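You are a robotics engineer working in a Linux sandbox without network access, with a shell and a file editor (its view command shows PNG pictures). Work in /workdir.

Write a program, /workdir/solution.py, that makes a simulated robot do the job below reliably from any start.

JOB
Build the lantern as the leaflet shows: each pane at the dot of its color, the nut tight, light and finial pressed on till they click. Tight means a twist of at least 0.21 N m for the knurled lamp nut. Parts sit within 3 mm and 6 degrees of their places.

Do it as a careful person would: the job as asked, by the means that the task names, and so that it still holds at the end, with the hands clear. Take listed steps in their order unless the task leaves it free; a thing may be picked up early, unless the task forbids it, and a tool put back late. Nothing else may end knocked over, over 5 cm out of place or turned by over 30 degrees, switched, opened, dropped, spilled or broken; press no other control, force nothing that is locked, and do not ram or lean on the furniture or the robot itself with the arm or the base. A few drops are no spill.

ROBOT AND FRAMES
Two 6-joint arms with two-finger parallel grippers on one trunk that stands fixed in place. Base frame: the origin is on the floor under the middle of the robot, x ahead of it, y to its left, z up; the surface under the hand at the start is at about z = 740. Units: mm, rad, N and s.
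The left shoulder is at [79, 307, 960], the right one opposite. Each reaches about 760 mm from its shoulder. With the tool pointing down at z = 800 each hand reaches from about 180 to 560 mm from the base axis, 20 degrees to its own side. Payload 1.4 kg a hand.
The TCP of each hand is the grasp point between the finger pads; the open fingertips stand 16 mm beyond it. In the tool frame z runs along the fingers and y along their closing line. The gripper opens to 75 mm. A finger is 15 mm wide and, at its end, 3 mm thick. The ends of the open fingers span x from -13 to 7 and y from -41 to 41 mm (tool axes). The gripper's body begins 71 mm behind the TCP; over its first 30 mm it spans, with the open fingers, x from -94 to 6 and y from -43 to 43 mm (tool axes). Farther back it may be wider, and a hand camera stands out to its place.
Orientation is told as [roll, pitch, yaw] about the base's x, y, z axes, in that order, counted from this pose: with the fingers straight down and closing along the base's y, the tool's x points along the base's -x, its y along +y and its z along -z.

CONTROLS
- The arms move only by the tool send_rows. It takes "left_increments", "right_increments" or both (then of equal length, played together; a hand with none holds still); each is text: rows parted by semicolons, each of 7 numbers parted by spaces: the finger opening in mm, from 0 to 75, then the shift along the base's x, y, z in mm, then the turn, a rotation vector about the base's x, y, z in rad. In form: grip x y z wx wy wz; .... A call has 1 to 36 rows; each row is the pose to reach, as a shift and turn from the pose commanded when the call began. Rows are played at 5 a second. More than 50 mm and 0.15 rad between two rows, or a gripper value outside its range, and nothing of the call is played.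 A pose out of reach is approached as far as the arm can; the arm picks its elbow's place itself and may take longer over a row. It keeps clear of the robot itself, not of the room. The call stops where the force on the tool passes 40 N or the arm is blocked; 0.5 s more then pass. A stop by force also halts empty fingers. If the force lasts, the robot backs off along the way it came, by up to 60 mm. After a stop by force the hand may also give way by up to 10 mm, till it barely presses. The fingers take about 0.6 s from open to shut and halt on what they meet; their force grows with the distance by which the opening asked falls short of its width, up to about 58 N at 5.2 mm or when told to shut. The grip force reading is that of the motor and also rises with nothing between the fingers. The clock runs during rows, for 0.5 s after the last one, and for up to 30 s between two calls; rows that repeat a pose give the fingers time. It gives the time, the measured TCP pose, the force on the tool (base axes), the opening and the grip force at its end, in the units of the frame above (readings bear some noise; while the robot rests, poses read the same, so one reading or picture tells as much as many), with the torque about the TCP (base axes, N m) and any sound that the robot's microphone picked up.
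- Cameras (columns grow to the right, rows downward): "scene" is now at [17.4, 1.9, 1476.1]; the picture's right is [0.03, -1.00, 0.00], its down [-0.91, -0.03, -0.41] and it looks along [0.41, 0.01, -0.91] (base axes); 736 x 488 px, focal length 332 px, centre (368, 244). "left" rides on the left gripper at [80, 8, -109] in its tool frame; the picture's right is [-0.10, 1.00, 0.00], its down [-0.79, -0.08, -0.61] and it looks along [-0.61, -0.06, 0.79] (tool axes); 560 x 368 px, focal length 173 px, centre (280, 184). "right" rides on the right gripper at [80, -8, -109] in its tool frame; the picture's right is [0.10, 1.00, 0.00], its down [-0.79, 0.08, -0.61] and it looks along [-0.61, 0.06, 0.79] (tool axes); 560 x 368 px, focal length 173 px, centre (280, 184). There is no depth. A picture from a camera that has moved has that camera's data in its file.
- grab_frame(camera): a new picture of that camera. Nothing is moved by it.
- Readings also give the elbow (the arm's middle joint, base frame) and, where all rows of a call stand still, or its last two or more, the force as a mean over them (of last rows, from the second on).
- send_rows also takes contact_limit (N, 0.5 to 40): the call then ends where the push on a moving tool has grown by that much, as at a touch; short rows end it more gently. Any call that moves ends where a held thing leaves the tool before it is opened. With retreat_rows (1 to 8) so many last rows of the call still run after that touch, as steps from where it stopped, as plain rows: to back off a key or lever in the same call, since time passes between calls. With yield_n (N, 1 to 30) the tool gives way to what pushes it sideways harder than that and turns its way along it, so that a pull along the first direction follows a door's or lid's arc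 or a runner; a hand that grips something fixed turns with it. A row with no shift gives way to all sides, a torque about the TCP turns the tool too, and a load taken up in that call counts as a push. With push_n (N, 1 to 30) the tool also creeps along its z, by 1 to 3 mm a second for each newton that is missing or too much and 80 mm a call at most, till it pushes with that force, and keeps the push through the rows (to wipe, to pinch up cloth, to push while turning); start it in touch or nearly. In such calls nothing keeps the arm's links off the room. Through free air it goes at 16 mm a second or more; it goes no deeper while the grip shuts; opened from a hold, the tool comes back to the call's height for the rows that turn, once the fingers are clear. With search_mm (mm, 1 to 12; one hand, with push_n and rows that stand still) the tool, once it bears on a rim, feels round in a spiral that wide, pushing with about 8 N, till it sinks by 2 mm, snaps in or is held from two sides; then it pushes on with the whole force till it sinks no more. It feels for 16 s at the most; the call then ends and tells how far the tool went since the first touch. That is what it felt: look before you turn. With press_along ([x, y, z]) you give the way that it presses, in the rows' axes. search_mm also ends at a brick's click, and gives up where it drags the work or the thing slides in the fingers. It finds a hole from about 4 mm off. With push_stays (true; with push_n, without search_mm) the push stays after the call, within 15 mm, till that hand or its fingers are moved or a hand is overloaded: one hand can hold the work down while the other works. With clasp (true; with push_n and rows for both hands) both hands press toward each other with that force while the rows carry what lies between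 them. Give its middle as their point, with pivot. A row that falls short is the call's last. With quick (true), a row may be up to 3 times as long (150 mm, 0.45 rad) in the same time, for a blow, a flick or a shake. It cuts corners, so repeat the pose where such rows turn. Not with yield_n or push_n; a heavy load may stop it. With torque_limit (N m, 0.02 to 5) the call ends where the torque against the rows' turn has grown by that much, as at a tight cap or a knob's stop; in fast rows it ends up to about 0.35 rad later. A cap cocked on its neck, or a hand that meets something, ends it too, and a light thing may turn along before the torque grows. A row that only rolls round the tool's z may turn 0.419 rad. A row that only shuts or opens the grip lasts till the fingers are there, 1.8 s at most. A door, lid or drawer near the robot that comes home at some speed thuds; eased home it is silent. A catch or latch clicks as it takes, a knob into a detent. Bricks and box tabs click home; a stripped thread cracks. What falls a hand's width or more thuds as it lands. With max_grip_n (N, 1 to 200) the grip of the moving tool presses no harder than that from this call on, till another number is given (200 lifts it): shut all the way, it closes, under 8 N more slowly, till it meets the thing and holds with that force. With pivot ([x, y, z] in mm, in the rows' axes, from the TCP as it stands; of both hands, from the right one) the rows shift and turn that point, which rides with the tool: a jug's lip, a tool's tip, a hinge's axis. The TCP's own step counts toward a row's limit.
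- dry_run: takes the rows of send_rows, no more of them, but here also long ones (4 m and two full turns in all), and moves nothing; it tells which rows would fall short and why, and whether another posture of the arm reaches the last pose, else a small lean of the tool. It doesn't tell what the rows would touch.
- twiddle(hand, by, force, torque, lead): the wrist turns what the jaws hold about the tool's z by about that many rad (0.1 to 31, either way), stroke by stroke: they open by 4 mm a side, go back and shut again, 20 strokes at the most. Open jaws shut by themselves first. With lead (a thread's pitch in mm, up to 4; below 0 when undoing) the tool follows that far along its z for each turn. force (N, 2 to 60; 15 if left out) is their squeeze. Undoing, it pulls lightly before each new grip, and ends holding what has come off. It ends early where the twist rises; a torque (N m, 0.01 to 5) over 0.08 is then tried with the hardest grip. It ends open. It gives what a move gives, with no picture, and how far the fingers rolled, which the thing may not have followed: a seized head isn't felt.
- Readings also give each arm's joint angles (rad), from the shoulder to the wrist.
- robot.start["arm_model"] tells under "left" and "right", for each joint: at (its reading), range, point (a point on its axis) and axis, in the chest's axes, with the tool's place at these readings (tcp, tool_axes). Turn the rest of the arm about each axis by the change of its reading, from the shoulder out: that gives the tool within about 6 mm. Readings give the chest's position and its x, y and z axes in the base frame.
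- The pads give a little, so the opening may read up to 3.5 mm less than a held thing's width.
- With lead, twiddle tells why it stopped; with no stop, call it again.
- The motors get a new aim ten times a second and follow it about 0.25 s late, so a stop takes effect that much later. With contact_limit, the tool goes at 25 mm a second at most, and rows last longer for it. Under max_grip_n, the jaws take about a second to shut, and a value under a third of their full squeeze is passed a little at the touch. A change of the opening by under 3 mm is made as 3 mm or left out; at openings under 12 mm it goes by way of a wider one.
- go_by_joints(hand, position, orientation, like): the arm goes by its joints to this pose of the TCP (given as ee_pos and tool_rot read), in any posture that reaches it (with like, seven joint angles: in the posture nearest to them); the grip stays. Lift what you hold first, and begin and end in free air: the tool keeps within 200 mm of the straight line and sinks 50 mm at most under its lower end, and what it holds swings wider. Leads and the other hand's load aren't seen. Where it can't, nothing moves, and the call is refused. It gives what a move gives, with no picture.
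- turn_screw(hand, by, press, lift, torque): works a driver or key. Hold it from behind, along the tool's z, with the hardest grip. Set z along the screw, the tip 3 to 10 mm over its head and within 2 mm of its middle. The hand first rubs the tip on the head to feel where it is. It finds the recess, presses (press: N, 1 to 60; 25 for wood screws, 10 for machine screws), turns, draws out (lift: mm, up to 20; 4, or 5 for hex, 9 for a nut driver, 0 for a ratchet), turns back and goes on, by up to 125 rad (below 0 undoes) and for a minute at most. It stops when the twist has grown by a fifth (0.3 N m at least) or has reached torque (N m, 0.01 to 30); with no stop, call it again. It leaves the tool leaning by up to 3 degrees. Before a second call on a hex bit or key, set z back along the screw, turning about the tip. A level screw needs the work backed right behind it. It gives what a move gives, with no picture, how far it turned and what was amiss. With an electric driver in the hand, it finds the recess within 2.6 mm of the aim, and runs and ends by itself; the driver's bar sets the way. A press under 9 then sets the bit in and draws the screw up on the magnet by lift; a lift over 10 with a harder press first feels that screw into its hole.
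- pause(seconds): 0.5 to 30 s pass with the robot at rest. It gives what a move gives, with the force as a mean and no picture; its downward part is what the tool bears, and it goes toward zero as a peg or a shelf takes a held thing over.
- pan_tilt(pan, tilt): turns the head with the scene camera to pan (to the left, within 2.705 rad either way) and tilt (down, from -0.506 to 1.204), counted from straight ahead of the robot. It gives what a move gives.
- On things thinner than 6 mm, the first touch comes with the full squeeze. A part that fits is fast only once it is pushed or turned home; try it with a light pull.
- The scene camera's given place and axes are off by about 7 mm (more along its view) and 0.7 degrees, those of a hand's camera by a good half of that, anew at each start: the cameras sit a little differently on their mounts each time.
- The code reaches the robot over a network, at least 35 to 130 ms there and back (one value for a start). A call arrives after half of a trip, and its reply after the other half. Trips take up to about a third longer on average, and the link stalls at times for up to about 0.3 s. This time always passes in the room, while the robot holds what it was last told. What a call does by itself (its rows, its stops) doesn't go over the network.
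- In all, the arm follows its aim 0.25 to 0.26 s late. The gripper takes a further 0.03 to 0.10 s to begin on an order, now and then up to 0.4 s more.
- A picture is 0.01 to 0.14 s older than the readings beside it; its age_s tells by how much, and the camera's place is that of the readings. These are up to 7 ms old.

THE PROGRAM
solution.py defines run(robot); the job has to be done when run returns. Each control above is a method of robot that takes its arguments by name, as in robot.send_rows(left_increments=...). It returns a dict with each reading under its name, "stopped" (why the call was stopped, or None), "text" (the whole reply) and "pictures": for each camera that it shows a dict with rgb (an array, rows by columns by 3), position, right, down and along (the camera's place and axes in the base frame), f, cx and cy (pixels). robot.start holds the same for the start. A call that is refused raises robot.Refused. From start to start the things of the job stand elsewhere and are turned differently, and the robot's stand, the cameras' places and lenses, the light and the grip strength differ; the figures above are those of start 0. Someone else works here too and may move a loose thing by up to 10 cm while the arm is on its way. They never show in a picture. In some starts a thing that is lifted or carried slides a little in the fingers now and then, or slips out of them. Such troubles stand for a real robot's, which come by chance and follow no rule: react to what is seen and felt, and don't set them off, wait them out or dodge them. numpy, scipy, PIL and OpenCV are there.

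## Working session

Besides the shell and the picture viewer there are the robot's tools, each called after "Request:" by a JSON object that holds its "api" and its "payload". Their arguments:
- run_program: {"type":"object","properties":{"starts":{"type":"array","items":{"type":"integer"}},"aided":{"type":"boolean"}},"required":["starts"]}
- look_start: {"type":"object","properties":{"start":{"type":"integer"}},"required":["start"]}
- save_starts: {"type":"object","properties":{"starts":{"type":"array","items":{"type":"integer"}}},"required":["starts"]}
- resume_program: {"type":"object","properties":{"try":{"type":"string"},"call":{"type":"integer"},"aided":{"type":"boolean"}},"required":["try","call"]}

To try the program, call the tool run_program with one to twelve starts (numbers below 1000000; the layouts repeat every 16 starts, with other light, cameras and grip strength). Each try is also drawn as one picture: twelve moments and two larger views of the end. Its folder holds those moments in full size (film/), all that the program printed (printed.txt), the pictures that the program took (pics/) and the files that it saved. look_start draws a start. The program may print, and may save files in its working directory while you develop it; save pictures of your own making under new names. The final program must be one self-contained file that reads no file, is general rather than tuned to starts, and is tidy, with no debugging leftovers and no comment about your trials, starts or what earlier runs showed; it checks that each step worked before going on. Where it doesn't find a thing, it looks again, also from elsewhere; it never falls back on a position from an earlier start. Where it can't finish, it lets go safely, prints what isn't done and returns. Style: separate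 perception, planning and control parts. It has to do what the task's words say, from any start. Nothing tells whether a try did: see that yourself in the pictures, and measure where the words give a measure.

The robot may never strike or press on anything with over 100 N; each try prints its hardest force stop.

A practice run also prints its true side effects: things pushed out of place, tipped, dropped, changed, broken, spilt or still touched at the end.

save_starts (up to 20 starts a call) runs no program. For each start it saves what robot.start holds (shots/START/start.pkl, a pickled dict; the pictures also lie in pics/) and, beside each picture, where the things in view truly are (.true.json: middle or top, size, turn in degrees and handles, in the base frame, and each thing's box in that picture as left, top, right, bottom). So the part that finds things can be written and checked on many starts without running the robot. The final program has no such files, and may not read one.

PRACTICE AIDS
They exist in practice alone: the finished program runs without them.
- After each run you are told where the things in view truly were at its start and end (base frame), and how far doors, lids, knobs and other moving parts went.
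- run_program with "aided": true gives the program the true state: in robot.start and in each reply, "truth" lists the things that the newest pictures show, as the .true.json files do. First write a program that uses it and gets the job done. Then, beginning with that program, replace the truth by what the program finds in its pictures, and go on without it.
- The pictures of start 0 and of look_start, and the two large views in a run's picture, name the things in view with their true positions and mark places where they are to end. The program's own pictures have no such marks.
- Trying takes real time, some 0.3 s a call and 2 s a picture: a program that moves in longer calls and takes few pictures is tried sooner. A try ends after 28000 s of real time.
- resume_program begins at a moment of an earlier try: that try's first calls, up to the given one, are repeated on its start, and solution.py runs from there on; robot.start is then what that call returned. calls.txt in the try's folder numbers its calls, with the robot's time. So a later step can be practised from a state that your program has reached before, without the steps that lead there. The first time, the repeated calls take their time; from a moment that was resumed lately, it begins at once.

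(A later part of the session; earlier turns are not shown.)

```bash
cd /workdir/dev; cat p1_geom.py p2_arm.py p3_vision.py
```

```text
import collections
import functools
import itertools
import math

import cv2
import numpy as np
from scipy.sparse.csgraph import dijkstra
from scipy.spatial import ConvexHull
from scipy.spatial.distance import cdist
from scipy.spatial.transform import Rotation

cv2.setNumThreads(1)


# =============================================================================
# Geometry. Poses are 4x4 matrices; lengths are mm, angles rad.
# =============================================================================

UP = np.array([0.0, 0.0, 1.0])
DEG = math.pi / 180


def rotation(vector):
    return cv2.Rodrigues(np.asarray(vector, float).reshape(3, 1))[0]


def rotation_vector(matrix):
    return Rotation.from_matrix(matrix[:3, :3]).as_rotvec()


def frame(position=(0, 0, 0), turn=(0, 0, 0)):
    """A pose from a position and either a rotation vector or a matrix."""
    turn = np.asarray(turn, float)
    pose = np.eye(4)
    pose[:3, :3] = turn if turn.ndim == 2 else rotation(turn)
    pose[:3, 3] = position
    return pose


def upright(position, yaw=0.0):
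    return frame(position, (0, 0, yaw))


def inverse(pose):
    return frame(-pose[:3, :3].T @ pose[:3, 3], pose[:3, :3].T)


def apply(pose, points):
    return np.asarray(points, float) @ pose[:3, :3].T + pose[:3, 3]


def shifted(pose, shift):
    return frame(pose[:3, 3] + shift, pose[:3, :3])


def nudged(pose, step):
    """The pose shifted and turned about its origin, both in the outer axes."""
    return frame(pose[:3, 3] + step[:3], rotation(step[3:6]) @ pose[:3, :3])


def turned_about(pose, point, turn):
    spin = rotation(turn)
    return frame(point - spin @ point, spin) @ pose


def difference(target, pose):
    """The step that nudges pose onto target."""
    return np.r_[target[:3, 3] - pose[:3, 3], rotation_vector(target[:3, :3] @ pose[:3, :3].T)]


def straight_line(start, end, spacing=5.0):
    """Poses from start to end, both included."""
    step = difference(end, start)
    count = math.ceil(max(length(step[:3]), 150 * length(step[3:]), 1e-6) / spacing)
    return np.array([nudged(start, step * k / count) for k in range(count + 1)])


def unit(vector):
    vector = np.asarray(vector, float)
    return vector / np.maximum(np.linalg.norm(vector, axis=-1, keepdims=True), 1e-9)


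def length(vector):
    return float(np.linalg.norm(vector))


def heading(angle):
    return np.array([math.cos(angle), math.sin(angle), 0.0])


def azimuth(vector):
    return math.atan2(vector[1], vector[0])


def wrap(angle, period=2 * math.pi):
    return (angle + period / 2) % period - period / 2


def yaw_of(pose):
    return azimuth(pose[:3, 0])


def lean_of(pose):
    return math.acos(np.clip(pose[2, 2], -1, 1))


def regular_polygon(radius, sides, phase=0.0, centre=(0, 0)):
    angles = phase + np.arange(sides) * 2 * math.pi / sides
    return np.c_[np.cos(angles), np.sin(angles)] * radius + centre[:2]


def at_height(outline, z):
    return np.c_[outline, np.full(len(outline), float(z))]


def nearest_rotation(matrix):
    u, _, vt = np.linalg.svd(matrix)
    return u @ vt


class Shape:
    """A rigid thing: convex solids that hide and collide, and edges that show in pictures."""

    def __init__(self):
        self.points = np.zeros((0, 3))
        self.tangents = np.zeros((0, 3))
        self.planes = np.zeros((0, 4))
        self.solids = []
        self.hulls = []
        self.cones = []

    def line(self, a, b, spacing=3.0):
        a, b = np.asarray(a, float), np.asarray(b, float)
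        count = max(1, round(length(b - a) / spacing) - 1)
        along = np.arange(1, count + 1)[:, None] / (count + 1)
        return self._edge(a + along * (b - a), np.tile(unit(b - a), (count, 1)))

    def loop(self, corners, spacing=3.0):
        for a, b in zip(corners, np.roll(corners, -1, axis=0)):
            self.line(a, b, spacing)
        return self

    def circle(self, centre, radius, spacing=3.0):
        ring = at_height(regular_polygon(1.0, max(12, round(2 * math.pi * radius / spacing))), 0)
        return self._edge(ring * radius + centre, np.cross(UP, ring))

    def solid(self, corners):
        self.solids.append(len(self.planes))
        self.planes = np.vstack([self.planes, np.unique(ConvexHull(corners).equations.round(5), axis=0)])
        self.hulls.append(corners)
        return self

    def box(self, low, high):
        return self.solid(np.array(list(itertools.product(*zip(low, high))), float))

    def prism(self, outline, low, high, spacing=None):
        """An upright convex prism; its edges are used only if they are given a spacing."""
        bottom, top = at_height(outline, low), at_height(outline, high)
        if spacing:
            self.loop(bottom, spacing).loop(top, spacing)
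            for a, b in zip(bottom, top):
                self.line(a, b, spacing)
        return self.solid(np.vstack([bottom, top]))

    def lathe(self, profile, spacing=3.0, centre=(0, 0), rims=True):
        """A body of revolution about z, from (radius, height) pairs going upward."""
        for (r0, z0), (r1, z1) in zip(profile, profile[1:]):
            if z1 > z0:
                self.cones.append((np.array([*centre, 0.0]), r0, z0, r1, z1, spacing))
                self.solid(np.vstack([at_height(regular_polygon(r, 16, centre=centre), z)
                                      for r, z in ((r0, z0), (r1, z1))]))
        for radius, z in profile if rims else ():
            if radius > 2:
                self.circle((*centre, z), radius, spacing)
        return self

    def _edge(self, points, tangents):
        self.points = np.vstack([self.points, points])
        self.tangents = np.vstack([self.tangents, tangents])
        return self

    def edges_from(self, eye):
        """Points and tangents of the edges and contours seen from eye (own axes)."""
        points, tangents = [self.points], [self.tangents]
        for centre, r0, z0, r1, z1, spacing in self.cones:
            x, y, z = eye - centre
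            cosine = (r0 + (r1 - r0) * (z - z0) / (z1 - z0)) / max(math.hypot(x, y), 1e-6)
            if abs(cosine) < 0.98:
                count = max(1, round(math.hypot(r1 - r0, z1 - z0) / spacing))
                along = (np.arange(count)[:, None] + 0.5) / count
                for side in (-1, 1):
                    out = heading(math.atan2(y, x) + side * math.acos(cosine))
                    a, b = centre + out * r0 + UP * z0, centre + out * r1 + UP * z1
                    points.append(a + along * (b - a))
                    tangents.append(np.tile(unit(b - a), (count, 1)))
        points, tangents = np.vstack(points), np.vstack(tangents)
        seen = ~self.hides(points, eye, -0.1)
        return points[seen], tangents[seen]

    def hides(self, points, eye, margin):
        """Which points lie behind or inside the solids, grown by margin, as seen from eye."""
        if not self.solids or not len(points):
            return np.zeros(len(points), bool)
        start = (self.planes[:, :3] @ points.T + self.planes[:, 3:] - margin).astype(np.float32)
        change = (self.planes @ np.r_[eye, 1.0] - margin).astype(np.float32)[:, None] - start
        crossing = -start / np.where(change == 0, np.float32(1e-9), change)
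        enter = np.maximum.reduceat(np.where(change < 0, crossing, 0), self.solids)
        leave = np.minimum.reduceat(np.where(change >= 0, crossing, 1), self.solids)
        return (np.maximum(enter, 0) < np.minimum(leave, 1)).any(axis=0)

    def clearance(self, points):
        """A lower bound of each point's distance from the solids."""
        return np.maximum.reduceat(self.planes[:, :3] @ points.T + self.planes[:, 3:], self.solids).min(axis=0)

    def corners(self):
        return np.vstack(self.hulls)

    def bounds(self):
        return self.corners.min(axis=0), self.corners.max(axis=0)

    def middle(self):
        return np.mean(self.bounds, axis=0)

    def radius(self):
        return float(np.linalg.norm(self.corners - self.middle, axis=1).max())

    def inner(self):
        """Some points well inside the shape."""
        points = np.random.default_rng(0).uniform(*self.bounds, (1500, 3))
        return points[self.clearance(points) < -1][:36]

    def balls(self):
        """Balls (x, y, z, radius) that roughly fill the shape."""
        axes = [np.linspace(low + 2, high - 2, math.ceil((high - low) / 14) + 1) for low, high in zip(*self.bounds)]
        grid = np.unique(np.array(list(itertools.product(*axes))), axis=0)
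        grid = grid[self.clearance(grid) < 3]
        return np.c_[grid, np.full(len(grid), 3.0)]


# =============================================================================
# Model of the robot. Its joints are turn, shoulder, elbow, wrist pitch, wrist yaw and roll.
# =============================================================================

SIDES = {"left": 1, "right": -1}
TOOL_DOWN = np.diag([-1.0, 1.0, -1.0])


def tool_pose(position, yaw=0.0, tilt=0.0):
    """The tool with its closing line level, pointing down and tilted toward the heading yaw."""
    return frame(position, rotation(UP * yaw) @ rotation((0, -tilt, 0)) @ TOOL_DOWN)


class Linkage:
    """Closed-form kinematics of one arm; every method takes stacks of poses or joints."""

    SHOULDER_OUT, UPPER, FORE, WRIST = 20.0, 264.0, (-60.0, 245.0), 74.0
    WRIST_TO_TCP = np.array([44.0, 0.0, 166.4])
    LOW = np.array([-2.55, -1.536, 0.035, -1.536, -1.536, -2.059])
    HIGH = np.array([2.55, 2.059, 3.054, 1.536, 1.536, 2.059])

    def __init__(self, side, chest):
        self.root = np.asarray(chest, float) + (60.0, 300.0 * side, 0.0)

    def joints(self, poses, offsets=0.0):
        """Joint angles, and how far (rad) they are from the nearest limit; below 0 out of reach."""
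        axes = poses[..., :3, :3]
        wrist = poses[..., :3, 3] - axes @ self.WRIST_TO_TCP - self.root
        turn = np.arctan2(wrist[..., 1], wrist[..., 0])
        out = np.stack([np.cos(turn), np.sin(turn), np.zeros_like(turn)], axis=-1)
        along = axes[..., 2]
        pitch = np.arctan2((along * out).sum(axis=-1), along[..., 2])
        pitch = np.where(pitch < -0.5, pitch + 2 * math.pi, pitch)
        yaw = np.arcsin(np.clip(np.cross(out, along)[..., 2], -1, 1))
        across = out * np.cos(pitch)[..., None] - UP * np.sin(pitch)[..., None]
        roll = np.arctan2(-(across * axes[..., 1]).sum(axis=-1), (across * axes[..., 0]).sum(axis=-1))
        u = np.hypot(wrist[..., 0], wrist[..., 1]) - self.SHOULDER_OUT - self.WRIST * np.sin(pitch)
        z = wrist[..., 2] - self.WRIST * np.cos(pitch)
        fore = math.hypot(*self.FORE)
        cosine = (u * u + z * z - self.UPPER ** 2 - fore ** 2) / (2 * self.UPPER * fore)
        bend = np.arccos(np.clip(cosine, -1, 1))
        shoulder = np.arctan2(u, z) - np.arctan2(fore * np.sin(bend), self.UPPER + fore * np.cos(bend))
        elbow = bend - math.atan2(*self.FORE)
        angles = np.stack([turn, shoulder, elbow, pitch - shoulder - elbow, yaw, roll], axis=-1) - offsets
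        margin = np.minimum(angles - self.LOW, self.HIGH - angles).min(axis=-1)
        return angles, np.minimum(margin, np.minimum(bend - 0.3, (1 - cosine) * 4))

    def chain(self, angles):
        """The tool's pose, and each joint's axis and a point on it."""
        turn, shoulder, elbow, wrist, yaw, roll = np.moveaxis(np.asarray(angles, float), -1, 0)[..., None]
        out = np.concatenate([np.cos(turn), np.sin(turn), np.zeros_like(turn)], axis=-1)
        side = np.cross(UP, out)

        def pitched(angle):
            return out * np.cos(angle) - UP * np.sin(angle), out * np.sin(angle) + UP * np.cos(angle)

        points = [self.root + 0 * out, self.root + self.SHOULDER_OUT * out]
        points.append(points[-1] + self.UPPER * pitched(shoulder)[1])
        across, along = pitched(shoulder + elbow)
        points.append(points[-1] + self.FORE[0] * across + self.FORE[1] * along)
        across, along = pitched(shoulder + elbow + wrist)
        points += [points[-1] + self.WRIST * along] * 2
        z = along * np.cos(yaw) + side * np.sin(yaw)
        x = across * np.cos(roll) + np.cross(z, across) * np.sin(roll)
        poses = np.zeros(x.shape[:-1] + (4, 4))
        poses[..., :3, :3] = np.stack([x, np.cross(z, x), z], axis=-1)
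        poses[..., :3, 3] = points[-1] + poses[..., :3, :3] @ self.WRIST_TO_TCP
        poses[..., 3, 3] = 1
        return poses, np.stack([UP + 0 * out, side, side, side, -across, z], axis=-2), np.stack(points, axis=-2)


class Calibration:
    """Where hand and camera truly are, given the readings; learnt from sightings of the base.

    Its values are six joint offsets, six joints' give under the arm's weight (rad per N m),
    the error of the camera's mount and the error of the arm's root.
    """

    MOUNTS = {1: frame((80, 7.7, -108.6), (-0.49664, -0.54734, 1.6017)),
              -1: frame((80, -7.7, -108.6), (-0.53356, -0.48354, 1.41522))}
    GIVE = np.array([0.0, 0.03, 0.06, 0.35, 0.7, 0.3]) * DEG
    SPREAD = np.r_[np.array([0.6, 0.6, 0.6, 2.5, 2.5, 2.5, 0.01, 0.03, 0.04, 0.15, 0.2, 0.2]) * DEG,
                   2.2, 2.2, 4.0, 0.004, 0.004, 0.004, 15, 15, 10, 0.01, 0.012, 0.015]
    NOISE = np.array([0.5, 0.5, 0.5, 0.002, 0.002, 0.002])

    def __init__(self, side, chest):
        self.side, self.linkage = side, Linkage(side, chest)
        self.values = np.zeros(len(self.SPREAD))
        self.whitening = np.diag(1 / self.SPREAD)
        self.expected = self.values.copy()
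        self.sightings = []

    def mount(self, values=None):
        values = self.values if values is None else values
        return self.MOUNTS[self.side] @ frame(values[12:15], values[15:18])

    def _root(self, values):
        return shifted(turned_about(np.eye(4), self.linkage.root, values[21:24]), values[18:21])

    def _weight_torques(self, angles):
        tool, axes, points = self.linkage.chain(angles)
        gripper = tool[..., :3, 3] + tool[..., :3, :3] @ (-40.0, 0.0, -95.0)
        centres = np.concatenate([(points[..., :5, :] + points[..., 1:, :]) / 2, gripper[..., None, :]], axis=-2)
        weights = np.triu(np.tile([0.0, 1.4, 1.0, 0.45, 0.4, 0.7], (6, 1))) * 9.81e-3
        levers = weights @ centres - weights.sum(axis=1)[:, None] * points
        return (axes * np.cross(UP, levers)).sum(axis=-1)

    def chain(self, angles, values=None):
        """The true pose of the tool and places of the joints at these joint readings."""
        values = self.values if values is None else values
        bent = angles + values[:6] + (self.GIVE + values[6:12]) * self._weight_torques(angles)
        tool, _, points = self.linkage.chain(bent)
        root = self._root(values)
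        return root @ tool, apply(root, points)

    def tool(self, angles):
        return self.chain(angles)[0]

    def joints(self, poses):
        """The joint readings that bring the tool to these true poses, and their margins."""
        angles, margin = self.linkage.joints(inverse(self._root(self.values)) @ poses, self.values[:6])
        return angles - (self.GIVE + self.values[6:12]) * self._weight_torques(angles), margin

    def set_mount(self, values, covariance):
        floor = np.diag([0.3, 0.3, 0.5, 0.002, 0.002, 0.002]) ** 2
        self.values[12:18] = self.expected[12:18] = values
        self.whitening[12:18, 12:18] = np.linalg.cholesky(np.linalg.inv(covariance + floor)).T

    def learn(self, angles, seen, true):
        """Take in that a thing at the pose true was seen at the pose seen in the camera."""
        self.sightings.append((angles, inverse(seen), true))
        angles, back, true = (np.array(column) for column in zip(*self.sightings))

        def misses(values):
            error = np.linalg.inv(true) @ self.chain(angles, values)[0] @ self.mount(values) @ np.linalg.inv(back)
            return np.c_[error[:, :3, 3], Rotation.from_matrix(error[:, :3, :3]).as_rotvec()] / self.NOISE

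        for _ in range(2):
            miss = misses(self.values)
            weights = 1 / np.sqrt(1 + (miss ** 2).sum(axis=1, keepdims=True) / 30)
            slopes = np.column_stack([((misses(self.values + step) - miss) * weights).ravel() / step.max()
                                      for step in np.diag(self.SPREAD * 1e-3)])
            wanted = np.r_[-(miss * weights).ravel(), self.whitening @ (self.expected - self.values)]
            self.values += np.linalg.lstsq(np.vstack([slopes, self.whitening]) * self.SPREAD, wanted,
                                           rcond=None)[0] * self.SPREAD


class Hand:
    """The gripper's form in the tool's axes."""

    OPEN = 75.0
    LEVELS = np.array([16, 8, 0, -10, -25, -40, -53])
    THICKNESS = {-1: np.array([2.4, 3.9, 5.3, 7.0, 13.1, 19.4, 24.8]),
                 1: np.array([2.2, 3.9, 5.5, 7.6, 14.4, 21.4, 25.6])}
    NEAR_EDGE = {-1: 6.0 + (16 - LEVELS) * 0.0014, 1: 6.0 - (16 - LEVELS) * 0.027}
    FAR_EDGE = np.array([-6.6, -13.0, -19.8, -27.7, -39.9, -52.0, -63.0])

    @classmethod
    @functools.lru_cache(maxsize=64)
    def shape(cls, side, gap):
        """Solids that hide things, and the fingers' outline as the hand's own camera sees it."""
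        shape = Shape()
        for finger in (-1, 1):
            way = finger * side
            back = np.c_[cls.NEAR_EDGE[finger], way * (gap / 2 + cls.THICKNESS[finger]), cls.LEVELS]
            face = np.c_[cls.NEAR_EDGE[finger], np.full(7, way * gap / 2), cls.LEVELS]
            far = np.c_[cls.FAR_EDGE, way * (gap / 2 + np.maximum(0, -cls.LEVELS) * 0.04), cls.LEVELS]
            for levels in ([0, 3], [3, 6]):
                shape.solid(np.vstack([back[levels], face[levels], far[levels]]))
            for k in range(6):
                shape.line(back[k], back[k + 1], 2.0)
            for k in range(4):
                shape.line(far[k], far[k + 1], 2.0)
            shape.line(face[0], back[0], 0.6)
        reach = max(43.0, gap / 2 + 27)
        shape.box((-76, -reach, -72), (9, reach, -53)).box((-94, -45, -101), (7, 45, -71))
        return shape.lathe([(33, -200), (33, -101)], centre=(-44, 0), rims=False)

    @classmethod
    @functools.lru_cache(maxsize=64)
    def balls(cls, gap):
        """Balls (x, y, z, radius) that fill the hand."""
        balls = []
        for z, count in ((14.5, 3), (8, 3), (0, 4), (-9, 4), (-19, 4), (-31, 4), (-45, 3), (-60, 3)):
            radius = np.interp(-z, -cls.LEVELS, cls.THICKNESS[1]) / 2 + 0.5
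            for x in np.linspace(7 - radius, np.interp(-z, -cls.LEVELS, cls.FAR_EDGE) + radius, count):
                balls += [(x, way * (gap / 2 + radius - 0.5), z, radius) for way in (-1, 1)]
        balls += [(x, y, -64, 12) for x in (-62, -34, -5) for y in (-32, -11, 11, 32)]
        balls += [(x, y, -85, 17) for x in (-80, -56, -32, -8) for y in (-30, -10, 10, 30)]
        balls += [(-44, 0, z, 35) for z in (-115, -140)]
        balls += [(x, y, z, 6) for x, z in ((-70, -59), (-88, -77)) for y in (-36, -20, -7, 0, 7, 20, 36)]
        balls += [(x, 0, -122, 12) for x in (5, 25, 45, 65)] + [(84, y, -116, 14) for y in (-9, 9)]
        return np.array(balls, float)


# =============================================================================
# Perception, part 1: pictures, and fitting shapes to their edges.
# =============================================================================

class View:
    """A picture, with its lens and the best known pose of its camera (right, down, along)."""

    OPPONENT = np.array([[0.3, 0.55, 0.15], [0.75, -0.75, 0.0], [0.3, 0.3, -0.6]], np.float32)
    BINS = 12

    def __init__(self, picture):
        self.rgb = np.asarray(picture["rgb"], np.float32)
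        self.focal = float(picture["f"])
        self.centre = np.array([picture["cx"], picture["cy"]]) - 0.5
        axes = np.column_stack([picture["right"], picture["down"], picture["along"]])
        self.told = frame(picture["position"], nearest_rotation(axes))
        self.pose = self.told
        self.size = np.array(self.rgb.shape[1::-1])
        self.gain = 120.0 / max(np.percentile(self.rgb[::4, ::4, 1], 70), 20.0)
        self.image = cv2.GaussianBlur(self.rgb @ self.OPPONENT.T * np.float32(self.gain), (0, 0), 0.5)
        self.blockers = []
        self._strength = None

    def pixels(self, local):
        return local[..., :2] / np.maximum(local[..., 2:], 1.0) * self.focal + self.centre

    def project(self, points):
        return self.pixels(apply(inverse(self.pose), points))

    def rays(self, pixels):
        slope = (np.asarray(pixels, float) - self.centre) / self.focal
        return np.concatenate([slope, np.ones_like(slope[..., :1])], axis=-1) @ self.pose[:3, :3].T

    def on_plane(self, pixels, z):
        rays = self.rays(pixels)
        return self.pose[:3, 3] + rays * (z - self.pose[2, 3]) / np.minimum(rays[..., 2:], -1e-3)

    def inside(self, pixels, border=3):
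        return np.all((pixels > border) & (pixels < self.size - 1 - border), axis=-1)

    def sample(self, image, pixels):
        grid = np.asarray(pixels, np.float32).reshape(-1, pixels.shape[-2], 2)
        values = cv2.remap(image, grid, None, cv2.INTER_LINEAR, borderMode=cv2.BORDER_REPLICATE)
        return values.reshape(pixels.shape[:-1] + image.shape[2:])

    def blocked(self, local):
        """Which points (camera axes) are out of the picture or behind the robot's own hands."""
        hidden = ~self.inside(self.pixels(local)) | (local[:, 2] < 15)
        for shape, in_camera, margin in self.blockers:
            back = inverse(in_camera)
            hidden |= shape.hides(apply(back, local), back[:3, 3], margin)
        return hidden

    def normals(self, local, tangents):
        along = tangents[..., :2] * local[..., 2:] - local[..., :2] * tangents[..., 2:]
        return unit(along[..., ::-1] * [-1, 1])

    def find_edges(self, pixels, normals, reach):
        """Offsets along the normals to the likeliest edges, and how clear each is (0 to 1)."""
        steps = np.arange(-math.ceil(reach * 2) - 2, math.ceil(reach * 2) + 3) * 0.5
        across = pixels[:, None] + normals[:, None] * steps[:, None]
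        side = (normals[:, ::-1] * [0.7, -0.7])[:, None]
        profile = sum(self.sample(self.image, across + side * k) for k in (-1, 0, 1)) / 3
        slope = np.linalg.norm(profile[:, 2:] - profile[:, :-2], axis=2)
        before, here, after = slope[:, :-2], slope[:, 1:-1], slope[:, 2:]
        offsets = steps[2:-2] + 0.25 * (before - after) / np.minimum(before + after - 2 * here, -1e-3)
        clarity = np.where((here >= before) & (here > after), here ** 2 / (here ** 2 + 10.0 ** 2), 0)
        best = np.argmax(clarity * here ** 0.25 * np.exp(-(steps[2:-2] / reach) ** 2), axis=1)
        rows = np.arange(len(pixels))
        return np.clip(offsets[rows, best], -reach - 1, reach + 1), clarity[rows, best]

    @property
    def strength(self):
        """For each edge direction, a map of how well an edge of that direction shows."""
        if self._strength is None:
            gx = cv2.Sobel(self.image, cv2.CV_32F, 1, 0, scale=1 / 8)
            gy = cv2.Sobel(self.image, cv2.CV_32F, 0, 1, scale=1 / 8)
            ones = np.ones(3, np.float32)
            xx, yy, xy = (gx * gx) @ ones, (gy * gy) @ ones, (gx * gy) @ ones
            scale = 1 / (xx + yy + 7.0 ** 2)
            cosine, sine = (xx - yy) * scale, 2 * xy * scale
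            self._strength = np.stack([
                cv2.GaussianBlur(cosine * math.cos(a) + sine * math.sin(a), (0, 0), 0.8)
                for a in np.arange(self.BINS) * 2 * math.pi / self.BINS])
        return self._strength

    def match(self, points, tangents, in_camera):
        """Mean edge strength under the given edge points, for each of many poses (n x 4 x 4)."""
        axes = in_camera[:, :3, :3].transpose(0, 2, 1)
        local = points @ axes + in_camera[:, None, :3, 3]
        normals = self.normals(local, tangents @ axes)
        bins = np.rint(np.arctan2(normals[..., 1], normals[..., 0]) * self.BINS / math.pi).astype(int)
        pixels = np.clip(np.rint(self.pixels(local)).astype(int), 0, self.size - 1)
        return self.strength[bins % self.BINS, pixels[..., 1], pixels[..., 0]].mean(axis=1)


def hidden_by(things, points, eye, margin=0.8):
    """Which points lie behind these things, as seen from eye."""
    hidden = np.zeros(len(points), bool)
    rays, distances = unit(points - eye), np.linalg.norm(points - eye, axis=1)
    for thing in things:
        line, radius = thing.middle - eye, thing.shape.radius + margin
        along = rays @ line
        near = ~hidden & (line @ line - along ** 2 < radius ** 2) & (along - radius < distances) & (along > -radius)
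        if near.any():
            back = inverse(thing.pose)
            hidden[near] = thing.shape.hides(apply(back, points[near]), apply(back, eye), margin)
    return hidden


def visible_edges(group, things, eye, hidden=lambda points: np.zeros(len(points), bool)):
    """Points and tangents (base frame) along those edges of the group that show from eye."""
    found = []
    for thing in group:
        points, tangents = thing.shape.edges_from(apply(inverse(thing.pose), eye))
        edges = np.c_[apply(thing.pose, points), tangents @ thing.pose[:3, :3].T]
        edges = edges[~hidden(edges[:, :3])]
        found.append(edges[~hidden_by([other for other in things if other is not thing], edges[:, :3], eye)])
    return np.hsplit(np.vstack(found), 2)


class Outline:
    """The edges of a group of things that a view should show."""

    def __init__(self, view, group, things=()):
        self.view, back = view, inverse(view.pose)
        self.points, self.tangents = visible_edges(group, things, view.pose[:3, 3],
                                                   lambda points: view.blocked(apply(back, points)))

    def scores(self, to_camera, most=140):
        """How well the edges show, summed, for each of many maps from the base frame to the camera's."""
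        if not len(self.points):
            return np.zeros(len(to_camera))
        chosen = np.linspace(0, len(self.points) - 1, min(most, len(self.points))).astype(int)
        return len(self.points) * np.concatenate([self.view.match(self.points[chosen], self.tangents[chosen], part)
                                                  for part in np.array_split(to_camera, len(to_camera) // 500 + 1)])


class Fit:
    """The outcome of fit_edges: parameters, their covariance, and per outline its points and hits."""

    def __init__(self, values, covariance, hits, counts):
        self.values, self.covariance = values, covariance
        self.hits, self.counts = np.array(hits), np.array(counts)

    def quality(self, which=slice(None), prior=3):
        """The share of the expected edges that show, over the chosen outlines."""
        return float(np.sum(self.hits[which]) / (np.sum(self.counts[which]) + prior))


def fit_edges(outlines, to_cameras, spread, start=None, reaches=(2.5, 1.8, 1.3, 1.2)):
    """Adjust parameters till the outlines lie on edges in the pictures.

    to_cameras(values) gives for each outline the map from its points to its camera's axes;
    spread is the prior standard deviation of each parameter about zero.
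    """
    spread = np.asarray(spread, float)
    values = np.zeros(len(spread)) if start is None else np.array(start, float)
    pixel_noise = 0.6
    for reach in reaches:
        found = []
        for outline, to_camera in zip(outlines, to_cameras(values)):
            view, local = outline.view, apply(to_camera, outline.points)
            pixels, normals = view.pixels(local), view.normals(local, outline.tangents @ to_camera[:3, :3].T)
            offsets, clarity = view.find_edges(pixels, normals, reach) if len(local) else ([], [])
            found.append((normals, (pixels * normals).sum(axis=1) + offsets, clarity))

        def misses(trial):
            return np.concatenate([
                (outline.view.pixels(apply(to_camera, outline.points)) * normals).sum(axis=1) - lines
                for outline, (normals, lines, _), to_camera in zip(outlines, found, to_cameras(trial))])

        clarity = np.concatenate([entry[2] for entry in found])
        miss = misses(values)
        slopes = np.column_stack([(misses(values + step) - miss) / 1e-3 for step in np.diag(spread * 1e-3)])
        scaled = values / spread
        for width in (0.5 * reach, 0.35 * reach, 0.3 * reach):
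            weights = clarity / (1 + (miss / width) ** 2) ** 2 / pixel_noise ** 2
            information = slopes.T @ (slopes * weights[:, None]) + np.eye(len(spread))
            step = -np.linalg.solve(information, slopes.T @ (weights * miss) + scaled)
            scaled, miss = scaled + step, miss + slopes @ step
        values = scaled * spread
    counts = [len(outline.points) for outline in outlines]
    hits = [part.sum() for part in np.split(clarity * (np.abs(miss) < 0.7), np.cumsum(counts)[:-1])]
    return Fit(values, np.linalg.inv(information) * np.outer(spread, spread), hits, counts)
```

```bash
cd /workdir/dev; cat p4_parts.py p5_see.py p5b_find.py
```

```text
# =============================================================================
# The kit. A part's origin is on its axis, on the face it rests on; the base's is on its top.
# =============================================================================

TABLE = 740.0
BASE_TOP = TABLE + 24
THREAD_TOP, ROD_TIP = 139.0, 167.5
POST_RING, DOT_RING = 68.0, 72.0
POST_HEIGHT, TENON, PIN = 96.0, 16.0, 8.5
PANE_WIDTH, PANE_HEIGHT = 57.0, 95.0


def rectangle(half_x, half_y):
    return np.array([(half_x, half_y), (-half_x, half_y), (-half_x, -half_y), (half_x, -half_y)])


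def ring_shape(profile, bore, spacing=3.0):
    shape = Shape().lathe(profile, spacing)
    return shape.circle((0, 0, 0), bore, spacing).circle((0, 0, profile[-1][1]), bore, spacing)


def base_shape():
    shape = Shape().prism(regular_polygon(95, 6, 30 * DEG), -22, 0, 6)
    for k in range(6):
        corner = (30 + 60 * k) * DEG
        shape.loop(at_height(regular_polygon(8.25, 3, corner + math.pi, heading(corner) * POST_RING), 0))
        shape.circle(heading(60 * k * DEG) * DOT_RING, 6.4)
    shape.lathe([(4.7, 0), (4.7, THREAD_TOP - 1)], 5, rims=False)
    return shape.lathe([(2.8, THREAD_TOP - 1), (2.8, ROD_TIP)], 2.5, rims=False).circle((0, 0, ROD_TIP), 2.8)


def post_shape():
    """A hexagonal bar with a groove in every other face (one faces x), a pin and a tenon."""
    shape = Shape()
    half = np.array([(5.05, 2.65), (9.53, 2.65), (9.53, 5.5)])
    thirds = [rotation(UP * k * 120 * DEG)[:2, :2] for k in range(3)]
    wing = np.vstack([half, (half * (1, -1))[::-1] @ thirds[1].T])
    outline = np.vstack([wing @ third.T for third in thirds])
    for third in thirds:
        shape.prism(wing @ third.T, 0, POST_HEIGHT)
    shape.prism(outline[[0, 5, 6, 11, 12, 17]], 0, POST_HEIGHT)
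    shape.loop(at_height(outline, 0), 1.7).loop(at_height(outline, POST_HEIGHT), 1.7)
    for k, corner in enumerate(outline):
        if k % 6 not in (0, 5):
            shape.line((*corner, 0), (*corner, POST_HEIGHT), 7)
    shape.lathe([(3, POST_HEIGHT), (3, POST_HEIGHT + 2.5), (1, POST_HEIGHT + PIN)], 1.7, rims=False)
    shape.prism(regular_polygon(8.4, 3, math.pi), 3 - TENON, 0, 1.7)
    tip = at_height(regular_polygon(6.0, 3, math.pi), -TENON)
    return shape.loop(tip, 1.7).solid(np.vstack([tip, at_height(regular_polygon(8.4, 3, math.pi), 3 - TENON)]))


def roof_shape():
    shape = Shape().prism(regular_polygon(88, 6), 0, 7.5, 6).lathe([(22, 7.5), (22, 22)])
    for centre in regular_polygon(POST_RING, 6):
        shape.circle((*centre, 0), 3.8).circle((*centre, 7.5), 3.8)
    return shape.circle((0, 0, 0), 5.2).circle((0, 0, 22), 5.2)


def finial_shape():
    shape = Shape().lathe([(8, 0), (8, 9), (5, 12.3), (9, 17.8), (9, 22.4), (1.8, 30.3)], 1.5, rims=False)
    return shape.circle((0, 0, 0), 8, 1.5).circle((0, 0, 9), 8, 1.5).circle((0, 0, 0), 3.0, 1.5)


def leaflet_shape(half=230.0, depth=77.0, height=266.0):
    """A card folded like a tent; its face looks toward -x."""
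    face = np.array([(-depth, -half, 0), (-depth, half, 0), (0, half, height), (0, -half, height)])
    return Shape().loop(face, 12).solid(np.vstack([face, face[:2] * (-1, 1, 1)]))


SHAPES = {
    "base": base_shape(),
    "light": ring_shape([(24.7, 0), (24.7, 15), (13.8, 15), (13.8, 21.7)], 5.1),
    "tube": ring_shape([(19, 0), (19, 60)], 15.5),
    "post": post_shape(),
    "pane": Shape().prism(rectangle(PANE_WIDTH / 2, 2), 0, PANE_HEIGHT, 3),
    "roof": roof_shape(),
    "cap": ring_shape([(20, 0), (20, 5), (15.1, 9.8)], 5.1),
    "nut": ring_shape([(13.9, 0), (13.9, 10.8)], 5.1, 2.0),
    "bead": ring_shape([(9.3, 0), (12, 2.8), (12, 14.8), (9.2, 18)], 3.1, 2.0),
    "finial": finial_shape(),
    "post rack": Shape().prism(rectangle(69, 44), 0, 24, 5),
    "pane rack": Shape().prism(rectangle(39.6, 104.6), 0, 24, 5),
    "leaflet": leaflet_shape(),
    "stand": Shape().box((-200, -400, 600), (160, 400, 895)),
}

# What stands in the racks, and where.
RACKS = {
    "post rack": ("post", [upright((x, y, 23.3), 120 * DEG) for x in (-48, 0, 48) for y in (-24, 24)]),
    "pane rack": ("pane", [upright((0, y, 6)) for y in np.linspace(-85, 85, 6)]),
}


def lying(height, lift=0.0):
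    """A part on its side, its own z along x and its own x downward."""
    return frame((0, 0, height), (0, math.pi / 2 - lift, 0))


# For each kind its colour, and the ways it rests on the table: a pose, and the turn after which that looks the same.
LOOKS = {
    "base": ("warm", [(frame(UP * (BASE_TOP - TABLE)), 60)]),
    "roof": ("warm", [(np.eye(4), 60)]),
    "post rack": ("warm", [(np.eye(4), 360)]),
    "pane rack": ("warm", [(np.eye(4), 180)]),
    "leaflet": ("card", [(np.eye(4), 360)]),
    "light": ("pale", [(np.eye(4), 0)]),
    "tube": ("pale", [(np.eye(4), 0), (lying(19), 180)]),
    "cap": ("warm", [(np.eye(4), 0)]),
    "nut": ("warm", [(np.eye(4), 0)]),
    "bead": ("teal", [(np.eye(4), 0), (lying(12), 180)]),
    "finial": ("warm", [(lying(8, 3 * DEG), 360), (np.eye(4), 0)]),
    "post": ("warm", [(lying(9.5), 360), (lying(9.5) @ upright((0, 0, 0), math.pi), 360)]),
    "pane": ("bright", [(lying(2) @ upright((0, 0, 0), math.pi / 2), 180)]),
}

# Width and height of the grip, the tilt the tool likes best, squeeze (N), turns that map the part on itself.
Handling = collections.namedtuple("Handling", "width height tilt squeeze turns")
HANDLING = {
    "light": Handling(49.0, 16.0, 55, 58, 24),
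    "tube": Handling(38.0, 50.0, 60, 15, 24),
    "post": Handling(19.0, 68.0, 35, 58, 3),
    "pane": Handling(4.0, 76.0, 35, 58, 2),
    "roof": Handling(44.0, 17.5, 30, 58, 6),
    "cap": Handling(40.0, 8.8, 20, 58, 24),
    "nut": Handling(27.5, 11.0, 20, 58, 24),
    "bead": Handling(24.0, 12.5, 20, 58, 24),
    "finial": Handling(18.0, 18.0, 55, 58, 24),
}


class Thing:
    """A part or a fixture, where it is believed to be, and the fixture it stands in."""

    def __init__(self, kind, pose, carrier=None, shape=None):
        self.kind, self.pose, self.carrier = kind, pose, carrier
        self.shape = shape or SHAPES[kind]
        self.name = kind

    @property
    def middle(self):
        return apply(self.pose, self.shape.middle)


def as_delivered(kind):
    """A thing of this kind, with what stands in it."""
    thing = Thing(kind, np.eye(4))
    content, poses = RACKS.get(kind, (None, []))
    return [thing] + [Thing(content, pose, thing) for pose in poses]


# =============================================================================
# Perception, part 2: where things stand, and how a part lies in the hand.
# =============================================================================

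def motions_about(pose, radius, spacing, turns=((0, 0, 0),), axes=(0, 1)):
    """Rigid motions that turn about the pose's origin and shift over a grid along two of its axes."""
    line = np.arange(-round(radius / spacing), round(radius / spacing) + 1) * spacing
    shifts = np.zeros((len(line) ** 2, 4, 4))
    shifts[:, list(axes), 3] = list(itertools.product(line, line))
    return pose @ np.concatenate([frame(turn=turn) + shifts for turn in turns]) @ inverse(pose)


def turns_up_to(angle, step, axis=UP):
    return np.linspace(-angle, angle, 2 * math.ceil(angle / step) + 1)[:, None] * axis


def best_motion(outlines, motions, doubt=0.06):
    """Of many rigid motions, the one after which the outlines show best; small ones are favoured."""
    points = np.vstack([outline.points for outline in outlines])
    if not len(points):
        return np.eye(4)
    scores = sum(outline.scores(inverse(outline.view.pose) @ motions) for outline in outlines) / (len(points) + 10)
    corners = np.c_[[points.min(axis=0), points.max(axis=0)], [1, 1]].T
    sizes = np.linalg.norm(motions @ corners - corners, axis=1).mean(axis=1)
    return motions[np.argmax(scores - doubt * sizes / max(sizes.max(), 1e-6))]


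def moved(group, things, motion):
    """Copies of the group after the motion, and the things with these copies in their place."""
    copies = [Thing(thing.kind, motion @ thing.pose, shape=thing.shape) for thing in group]
    return copies, copies + [thing for thing in things if thing not in group]


def locate(views, group, things, radius=6.0, turn=0.0, spread=(4, 4, 0.7, 0.003, 0.003, 0.1)):
    """Look for things that stand together near where they are believed; gives their motion and the fit."""
    anchor = upright(group[0].middle)
    spacing = max(0.8, min(length(group[0].middle - view.pose[:3, 3]) / view.focal for view in views))
    guess = best_motion([Outline(view, group, things) for view in views],
                        motions_about(anchor, radius, spacing, turns_up_to(turn, 2 * spacing / group[0].shape.radius)))
    group, things = moved(group, things, guess)
    anchor = guess @ anchor

    def motion(step):
        return nudged(anchor, step) @ inverse(anchor)

    fit = fit_edges([Outline(view, group, things) for view in views],
                    lambda step: [inverse(view.pose) @ motion(step) for view in views], spread)
    return motion(fit.values) @ guess, fit


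def register(outline, anchor, slide=6.0, sweep=1.5 * DEG):
    """The step that puts a camera right by the outline of known things, and how well they then show.

    Either the camera is a little off its reckoned pose, or the things have slid about anchor.
    """
    pose = outline.view.pose
    turns = np.arange(-sweep, sweep, 0.9 / outline.view.focal)
    searches = [np.eye(4)[None], pose @ np.array([frame(turn=(a, b, 0)) for a in turns for b in turns]) @ inverse(pose),
                motions_about(anchor, slide, 1.2, turns_up_to(0.5 * slide * DEG, 1.2 * DEG))]
    best = None
    for motions in searches:
        fit = fit_edges([outline], lambda step: [inverse(nudged(pose, step))], (4, 4, 3, 0.015, 0.015, 0.025),
                        difference(inverse(best_motion([outline], motions)) @ pose, pose))
        if best is None or fit.quality() > best.quality() + 0.01:
            best = fit
    return best.values, best.quality()


Sighting = collections.namedtuple("Sighting", "in_tool tool slid part marks")


def fit_load(views, kind, in_tool, mount, landmarks, things, slide=4.0):
    """Fit a held part and the landmarks about it in the holder's view (the first) and in others.

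    The part may have slid between the pads by that much. Gives its pose in the tool, the pose of
    that tool, how the landmarks have slid, and for each view how well part and landmarks show.
    """
    held = Thing(kind, views[0].pose @ inverse(mount) @ in_tool)
    anchor = upright(landmarks[0].pose[:3, 3]) if landmarks else np.eye(4)
    marks = [Outline(view, landmarks, things + [held]) for view in views] if landmarks else []
    steps = [register(outline, anchor)[0] for outline in marks] or [np.zeros(6)] * len(views)
    reckoned = [view.pose for view in views]
    for view, step in zip(views, steps):
        view.pose = nudged(view.pose, step)
    tool = views[0].pose @ inverse(mount)
    held.pose = tool @ in_tool
    turns = turns_up_to(slide * 1.5 * DEG, 1.5 * DEG, np.array([0.0, 1.0, 0.0]))
    held.pose = best_motion([Outline(view, [held], things) for view in views],
                            motions_about(tool @ frame(Grip.PINCH), slide, 0.8, turns, (0, 2)), 0.1) @ held.pose
    in_tool = inverse(tool) @ held.pose
    parts = [Outline(view, [held], things) for view in views]

    def unpack(values):
        grasp = turned_about(shifted(in_tool, values[:3]), Grip.PINCH, values[3:6])
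        slid = anchor @ upright((*values[6:8], 0), values[8]) @ inverse(anchor)
        return grasp, slid, [nudged(pose, step) for pose, step in zip(reckoned, values[9:].reshape(-1, 6))]

    def to_cameras(values):
        grasp, slid, cameras = unpack(values)
        motion = cameras[0] @ inverse(held.pose @ inverse(grasp) @ mount)
        return [inverse(camera) @ motion for camera in cameras] + [inverse(camera) @ slid for camera in cameras]

    camera_spread = np.array([1.0, 1.0, 1.0, 0.005, 0.005, 0.005]) * (1.0 if landmarks else 0.01)
    fit = fit_edges(parts + marks, to_cameras,
                    np.r_[2.0, 0.5, 2.0, 0.015, 0.06, 0.015, 2.0, 2.0, 0.02, np.tile(camera_spread, len(views))],
                    np.r_[np.zeros(9), np.ravel(steps)])
    grasp, slid, cameras = unpack(fit.values)
    qualities = [fit.quality(k) for k in range(len(parts + marks))]
    note('   fit', np.array(qualities), fit.counts, 'sd', np.sqrt(np.diag(fit.covariance))[:3])
    return Sighting(grasp, cameras[0] @ inverse(mount), slid, fit.quality(slice(len(views))), fit.quality(slice(len(views), None)))


# =============================================================================
# Perception, part 3: finding things anywhere on the table.
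# =============================================================================

def table_grid(spacing, low=(170, -560), high=(700, 520)):
    return np.array([(x, y, TABLE) for x in np.arange(low[0], high[0], spacing)
                     for y in np.arange(low[1], high[1], spacing)])


def ramp(values, low, high):
    return np.clip((values - low) / (high - low), 0, 1)


def tints(view):
    """Redness, blueness and brightness of each pixel, as log ratios to the bare table's."""
    logs = np.log(cv2.GaussianBlur(view.rgb, (0, 0), 0.7) + 8)
    features = np.dstack([logs[..., 0] - logs[..., 1], logs[..., 2] - logs[..., 1], logs[..., 1]])
    local = apply(inverse(view.pose), table_grid(12, (200, -420), (620, 420)))
    local = local[~view.blocked(local)]
    if len(local) < 20:
        return features * 0
    samples = view.sample(features, view.pixels(local))
    alike = np.linalg.norm((samples - np.median(samples, axis=0)) * (1, 1, 0.2), axis=1)
    return features - np.median(samples[alike <= np.median(alike)], axis=0)


def colour_maps(view):
    """For each class of colour, how far (0 to 1) each pixel belongs to it."""
    red, blue, bright = np.moveaxis(tints(view), -1, 0)
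    vivid = np.hypot(red, blue)
    grey = ramp(red + blue, 0.06, 0.16) * ramp(-np.abs(red - blue), -0.25, -0.15) * ramp(bright, -1.0, -0.6)
    around = cv2.medianBlur((128 + 80 * bright).clip(0, 255).astype(np.uint8), 51) / 80 - 1.6
    return {"warm": ramp(red - 0.5 * blue, 0.2, 0.38),
            "teal": ramp(-red, 0.25, 0.6) * ramp(blue, -0.12, 0.05),
            "pale": np.maximum(grey * 0.8, ramp(bright - around, 0.1, 0.25) * ramp(-vivid, -0.35, -0.25)),
            "card": ramp(red + 0.3 * blue, 0.03, 0.1) * ramp(bright, -0.8, -0.5),
            "bright": ramp(vivid, 0.2, 0.35),
            "bare": ramp(-vivid, -0.12, -0.08) * ramp(bright, -0.8, -0.6) * ramp(around - bright, -0.2, -0.12)}


def silhouettes(view, things):
    """A mask of the pixels that these things cover."""
    mask = np.zeros(view.rgb.shape[:2], np.uint8)
    back = inverse(view.pose)
    for shape, in_camera in [(thing.shape, back @ thing.pose) for thing in things] + [b[:2] for b in view.blockers]:
        for hull in shape.hulls:
            local = apply(in_camera, hull)
            if local[:, 2].max() > 10:
                cv2.fillConvexPoly(mask, cv2.convexHull(view.pixels(local).clip(-3e4, 3e4).astype(np.int32)), 1)
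    return cv2.dilate(mask, np.ones((5, 5), np.uint8)) > 0


Find = collections.namedtuple("Find", "score pose")


def proposals(view, colour, unknown, group, rest, period, count):
    """The places and turns on the table at which the group would cover most pixels of its colour."""
    radius = group[0].shape.radius
    inner = np.vstack([apply(inverse(group[0].pose) @ thing.pose, thing.shape.inner[:36 if thing is group[0] else 6])
                       for thing in group])
    spots = table_grid(np.clip(radius / 5, 4, 14), high=(800 if radius > 200 else 700, 520))
    spots = spots[view.inside(view.project(spots), -20) & (apply(inverse(view.pose), spots)[:, 2] > 30)]
    if not len(spots):
        return []
    layers = np.dstack([colour * ~unknown, ~unknown]).astype(np.float32)
    layers[[0, -1]] = layers[:, [0, -1]] = 0
    yaws = np.arange(0, max(period, 1), 30 if radius < 30 else 15) * DEG
    covers = []
    for yaw in yaws:
        found = view.sample(layers, view.project(spots[:, None] + apply(upright((0, 0, 0), yaw) @ rest, inner))).mean(axis=1)
        covers.append(found[:, 0] / (0.7 * found[:, 1] + 0.3))
    covers, chosen = np.array(covers), []
    for _ in range(count):
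        turn, spot = np.unravel_index(covers.argmax(), covers.shape)
        if covers[turn, spot] < 0.35:
            break
        chosen.append(Find(covers[turn, spot], upright(spots[spot], yaws[turn]) @ rest))
        alike = np.abs(wrap(yaws - yaws[turn], max(period, 1) * DEG)) < (20 if radius > 30 else 40) * DEG
        middles = spots + (upright((0, 0, 0), yaws[turn]) @ rest @ np.r_[group[0].shape.middle, 1])[:3]
        covers[np.ix_(alike, np.linalg.norm(middles - middles[spot], axis=1) < min(radius, 35))] = 0
    return chosen


def search(view, colours, group, things, rests, count=8):
    """Where on the table the view shows the group, best first; things are those already known."""
    kind, radius = group[0].kind, group[0].shape.radius
    colour, unknown, finds = colours[LOOKS[kind][0]], silhouettes(view, things), []
    for rest, period in rests:
        for cover, pose in proposals(view, colour, unknown, group, rest, period, count):
            copies, about = moved(group, things, pose @ inverse(group[0].pose))
            motion, fit = locate([view], copies, about, np.clip(radius / 3, 8, 26),
                                 (period > 0) * (18 if radius < 30 else 10) * DEG, (4, 4, 3, 0.01, 0.01, 0.1))
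            finds.append(Find(fit.quality(prior=12) * math.sqrt(cover), levelled(motion, pose) @ pose))
    return sorted(finds, key=lambda find: -find.score)


def levelled(motion, pose):
    """The part of a motion of something at pose that keeps it on the table."""
    end = (motion @ pose)[:3, 3]
    return turned_about(frame((*(end - pose[:3, 3])[:2], 0)), end, UP * rotation_vector(motion)[2])
```

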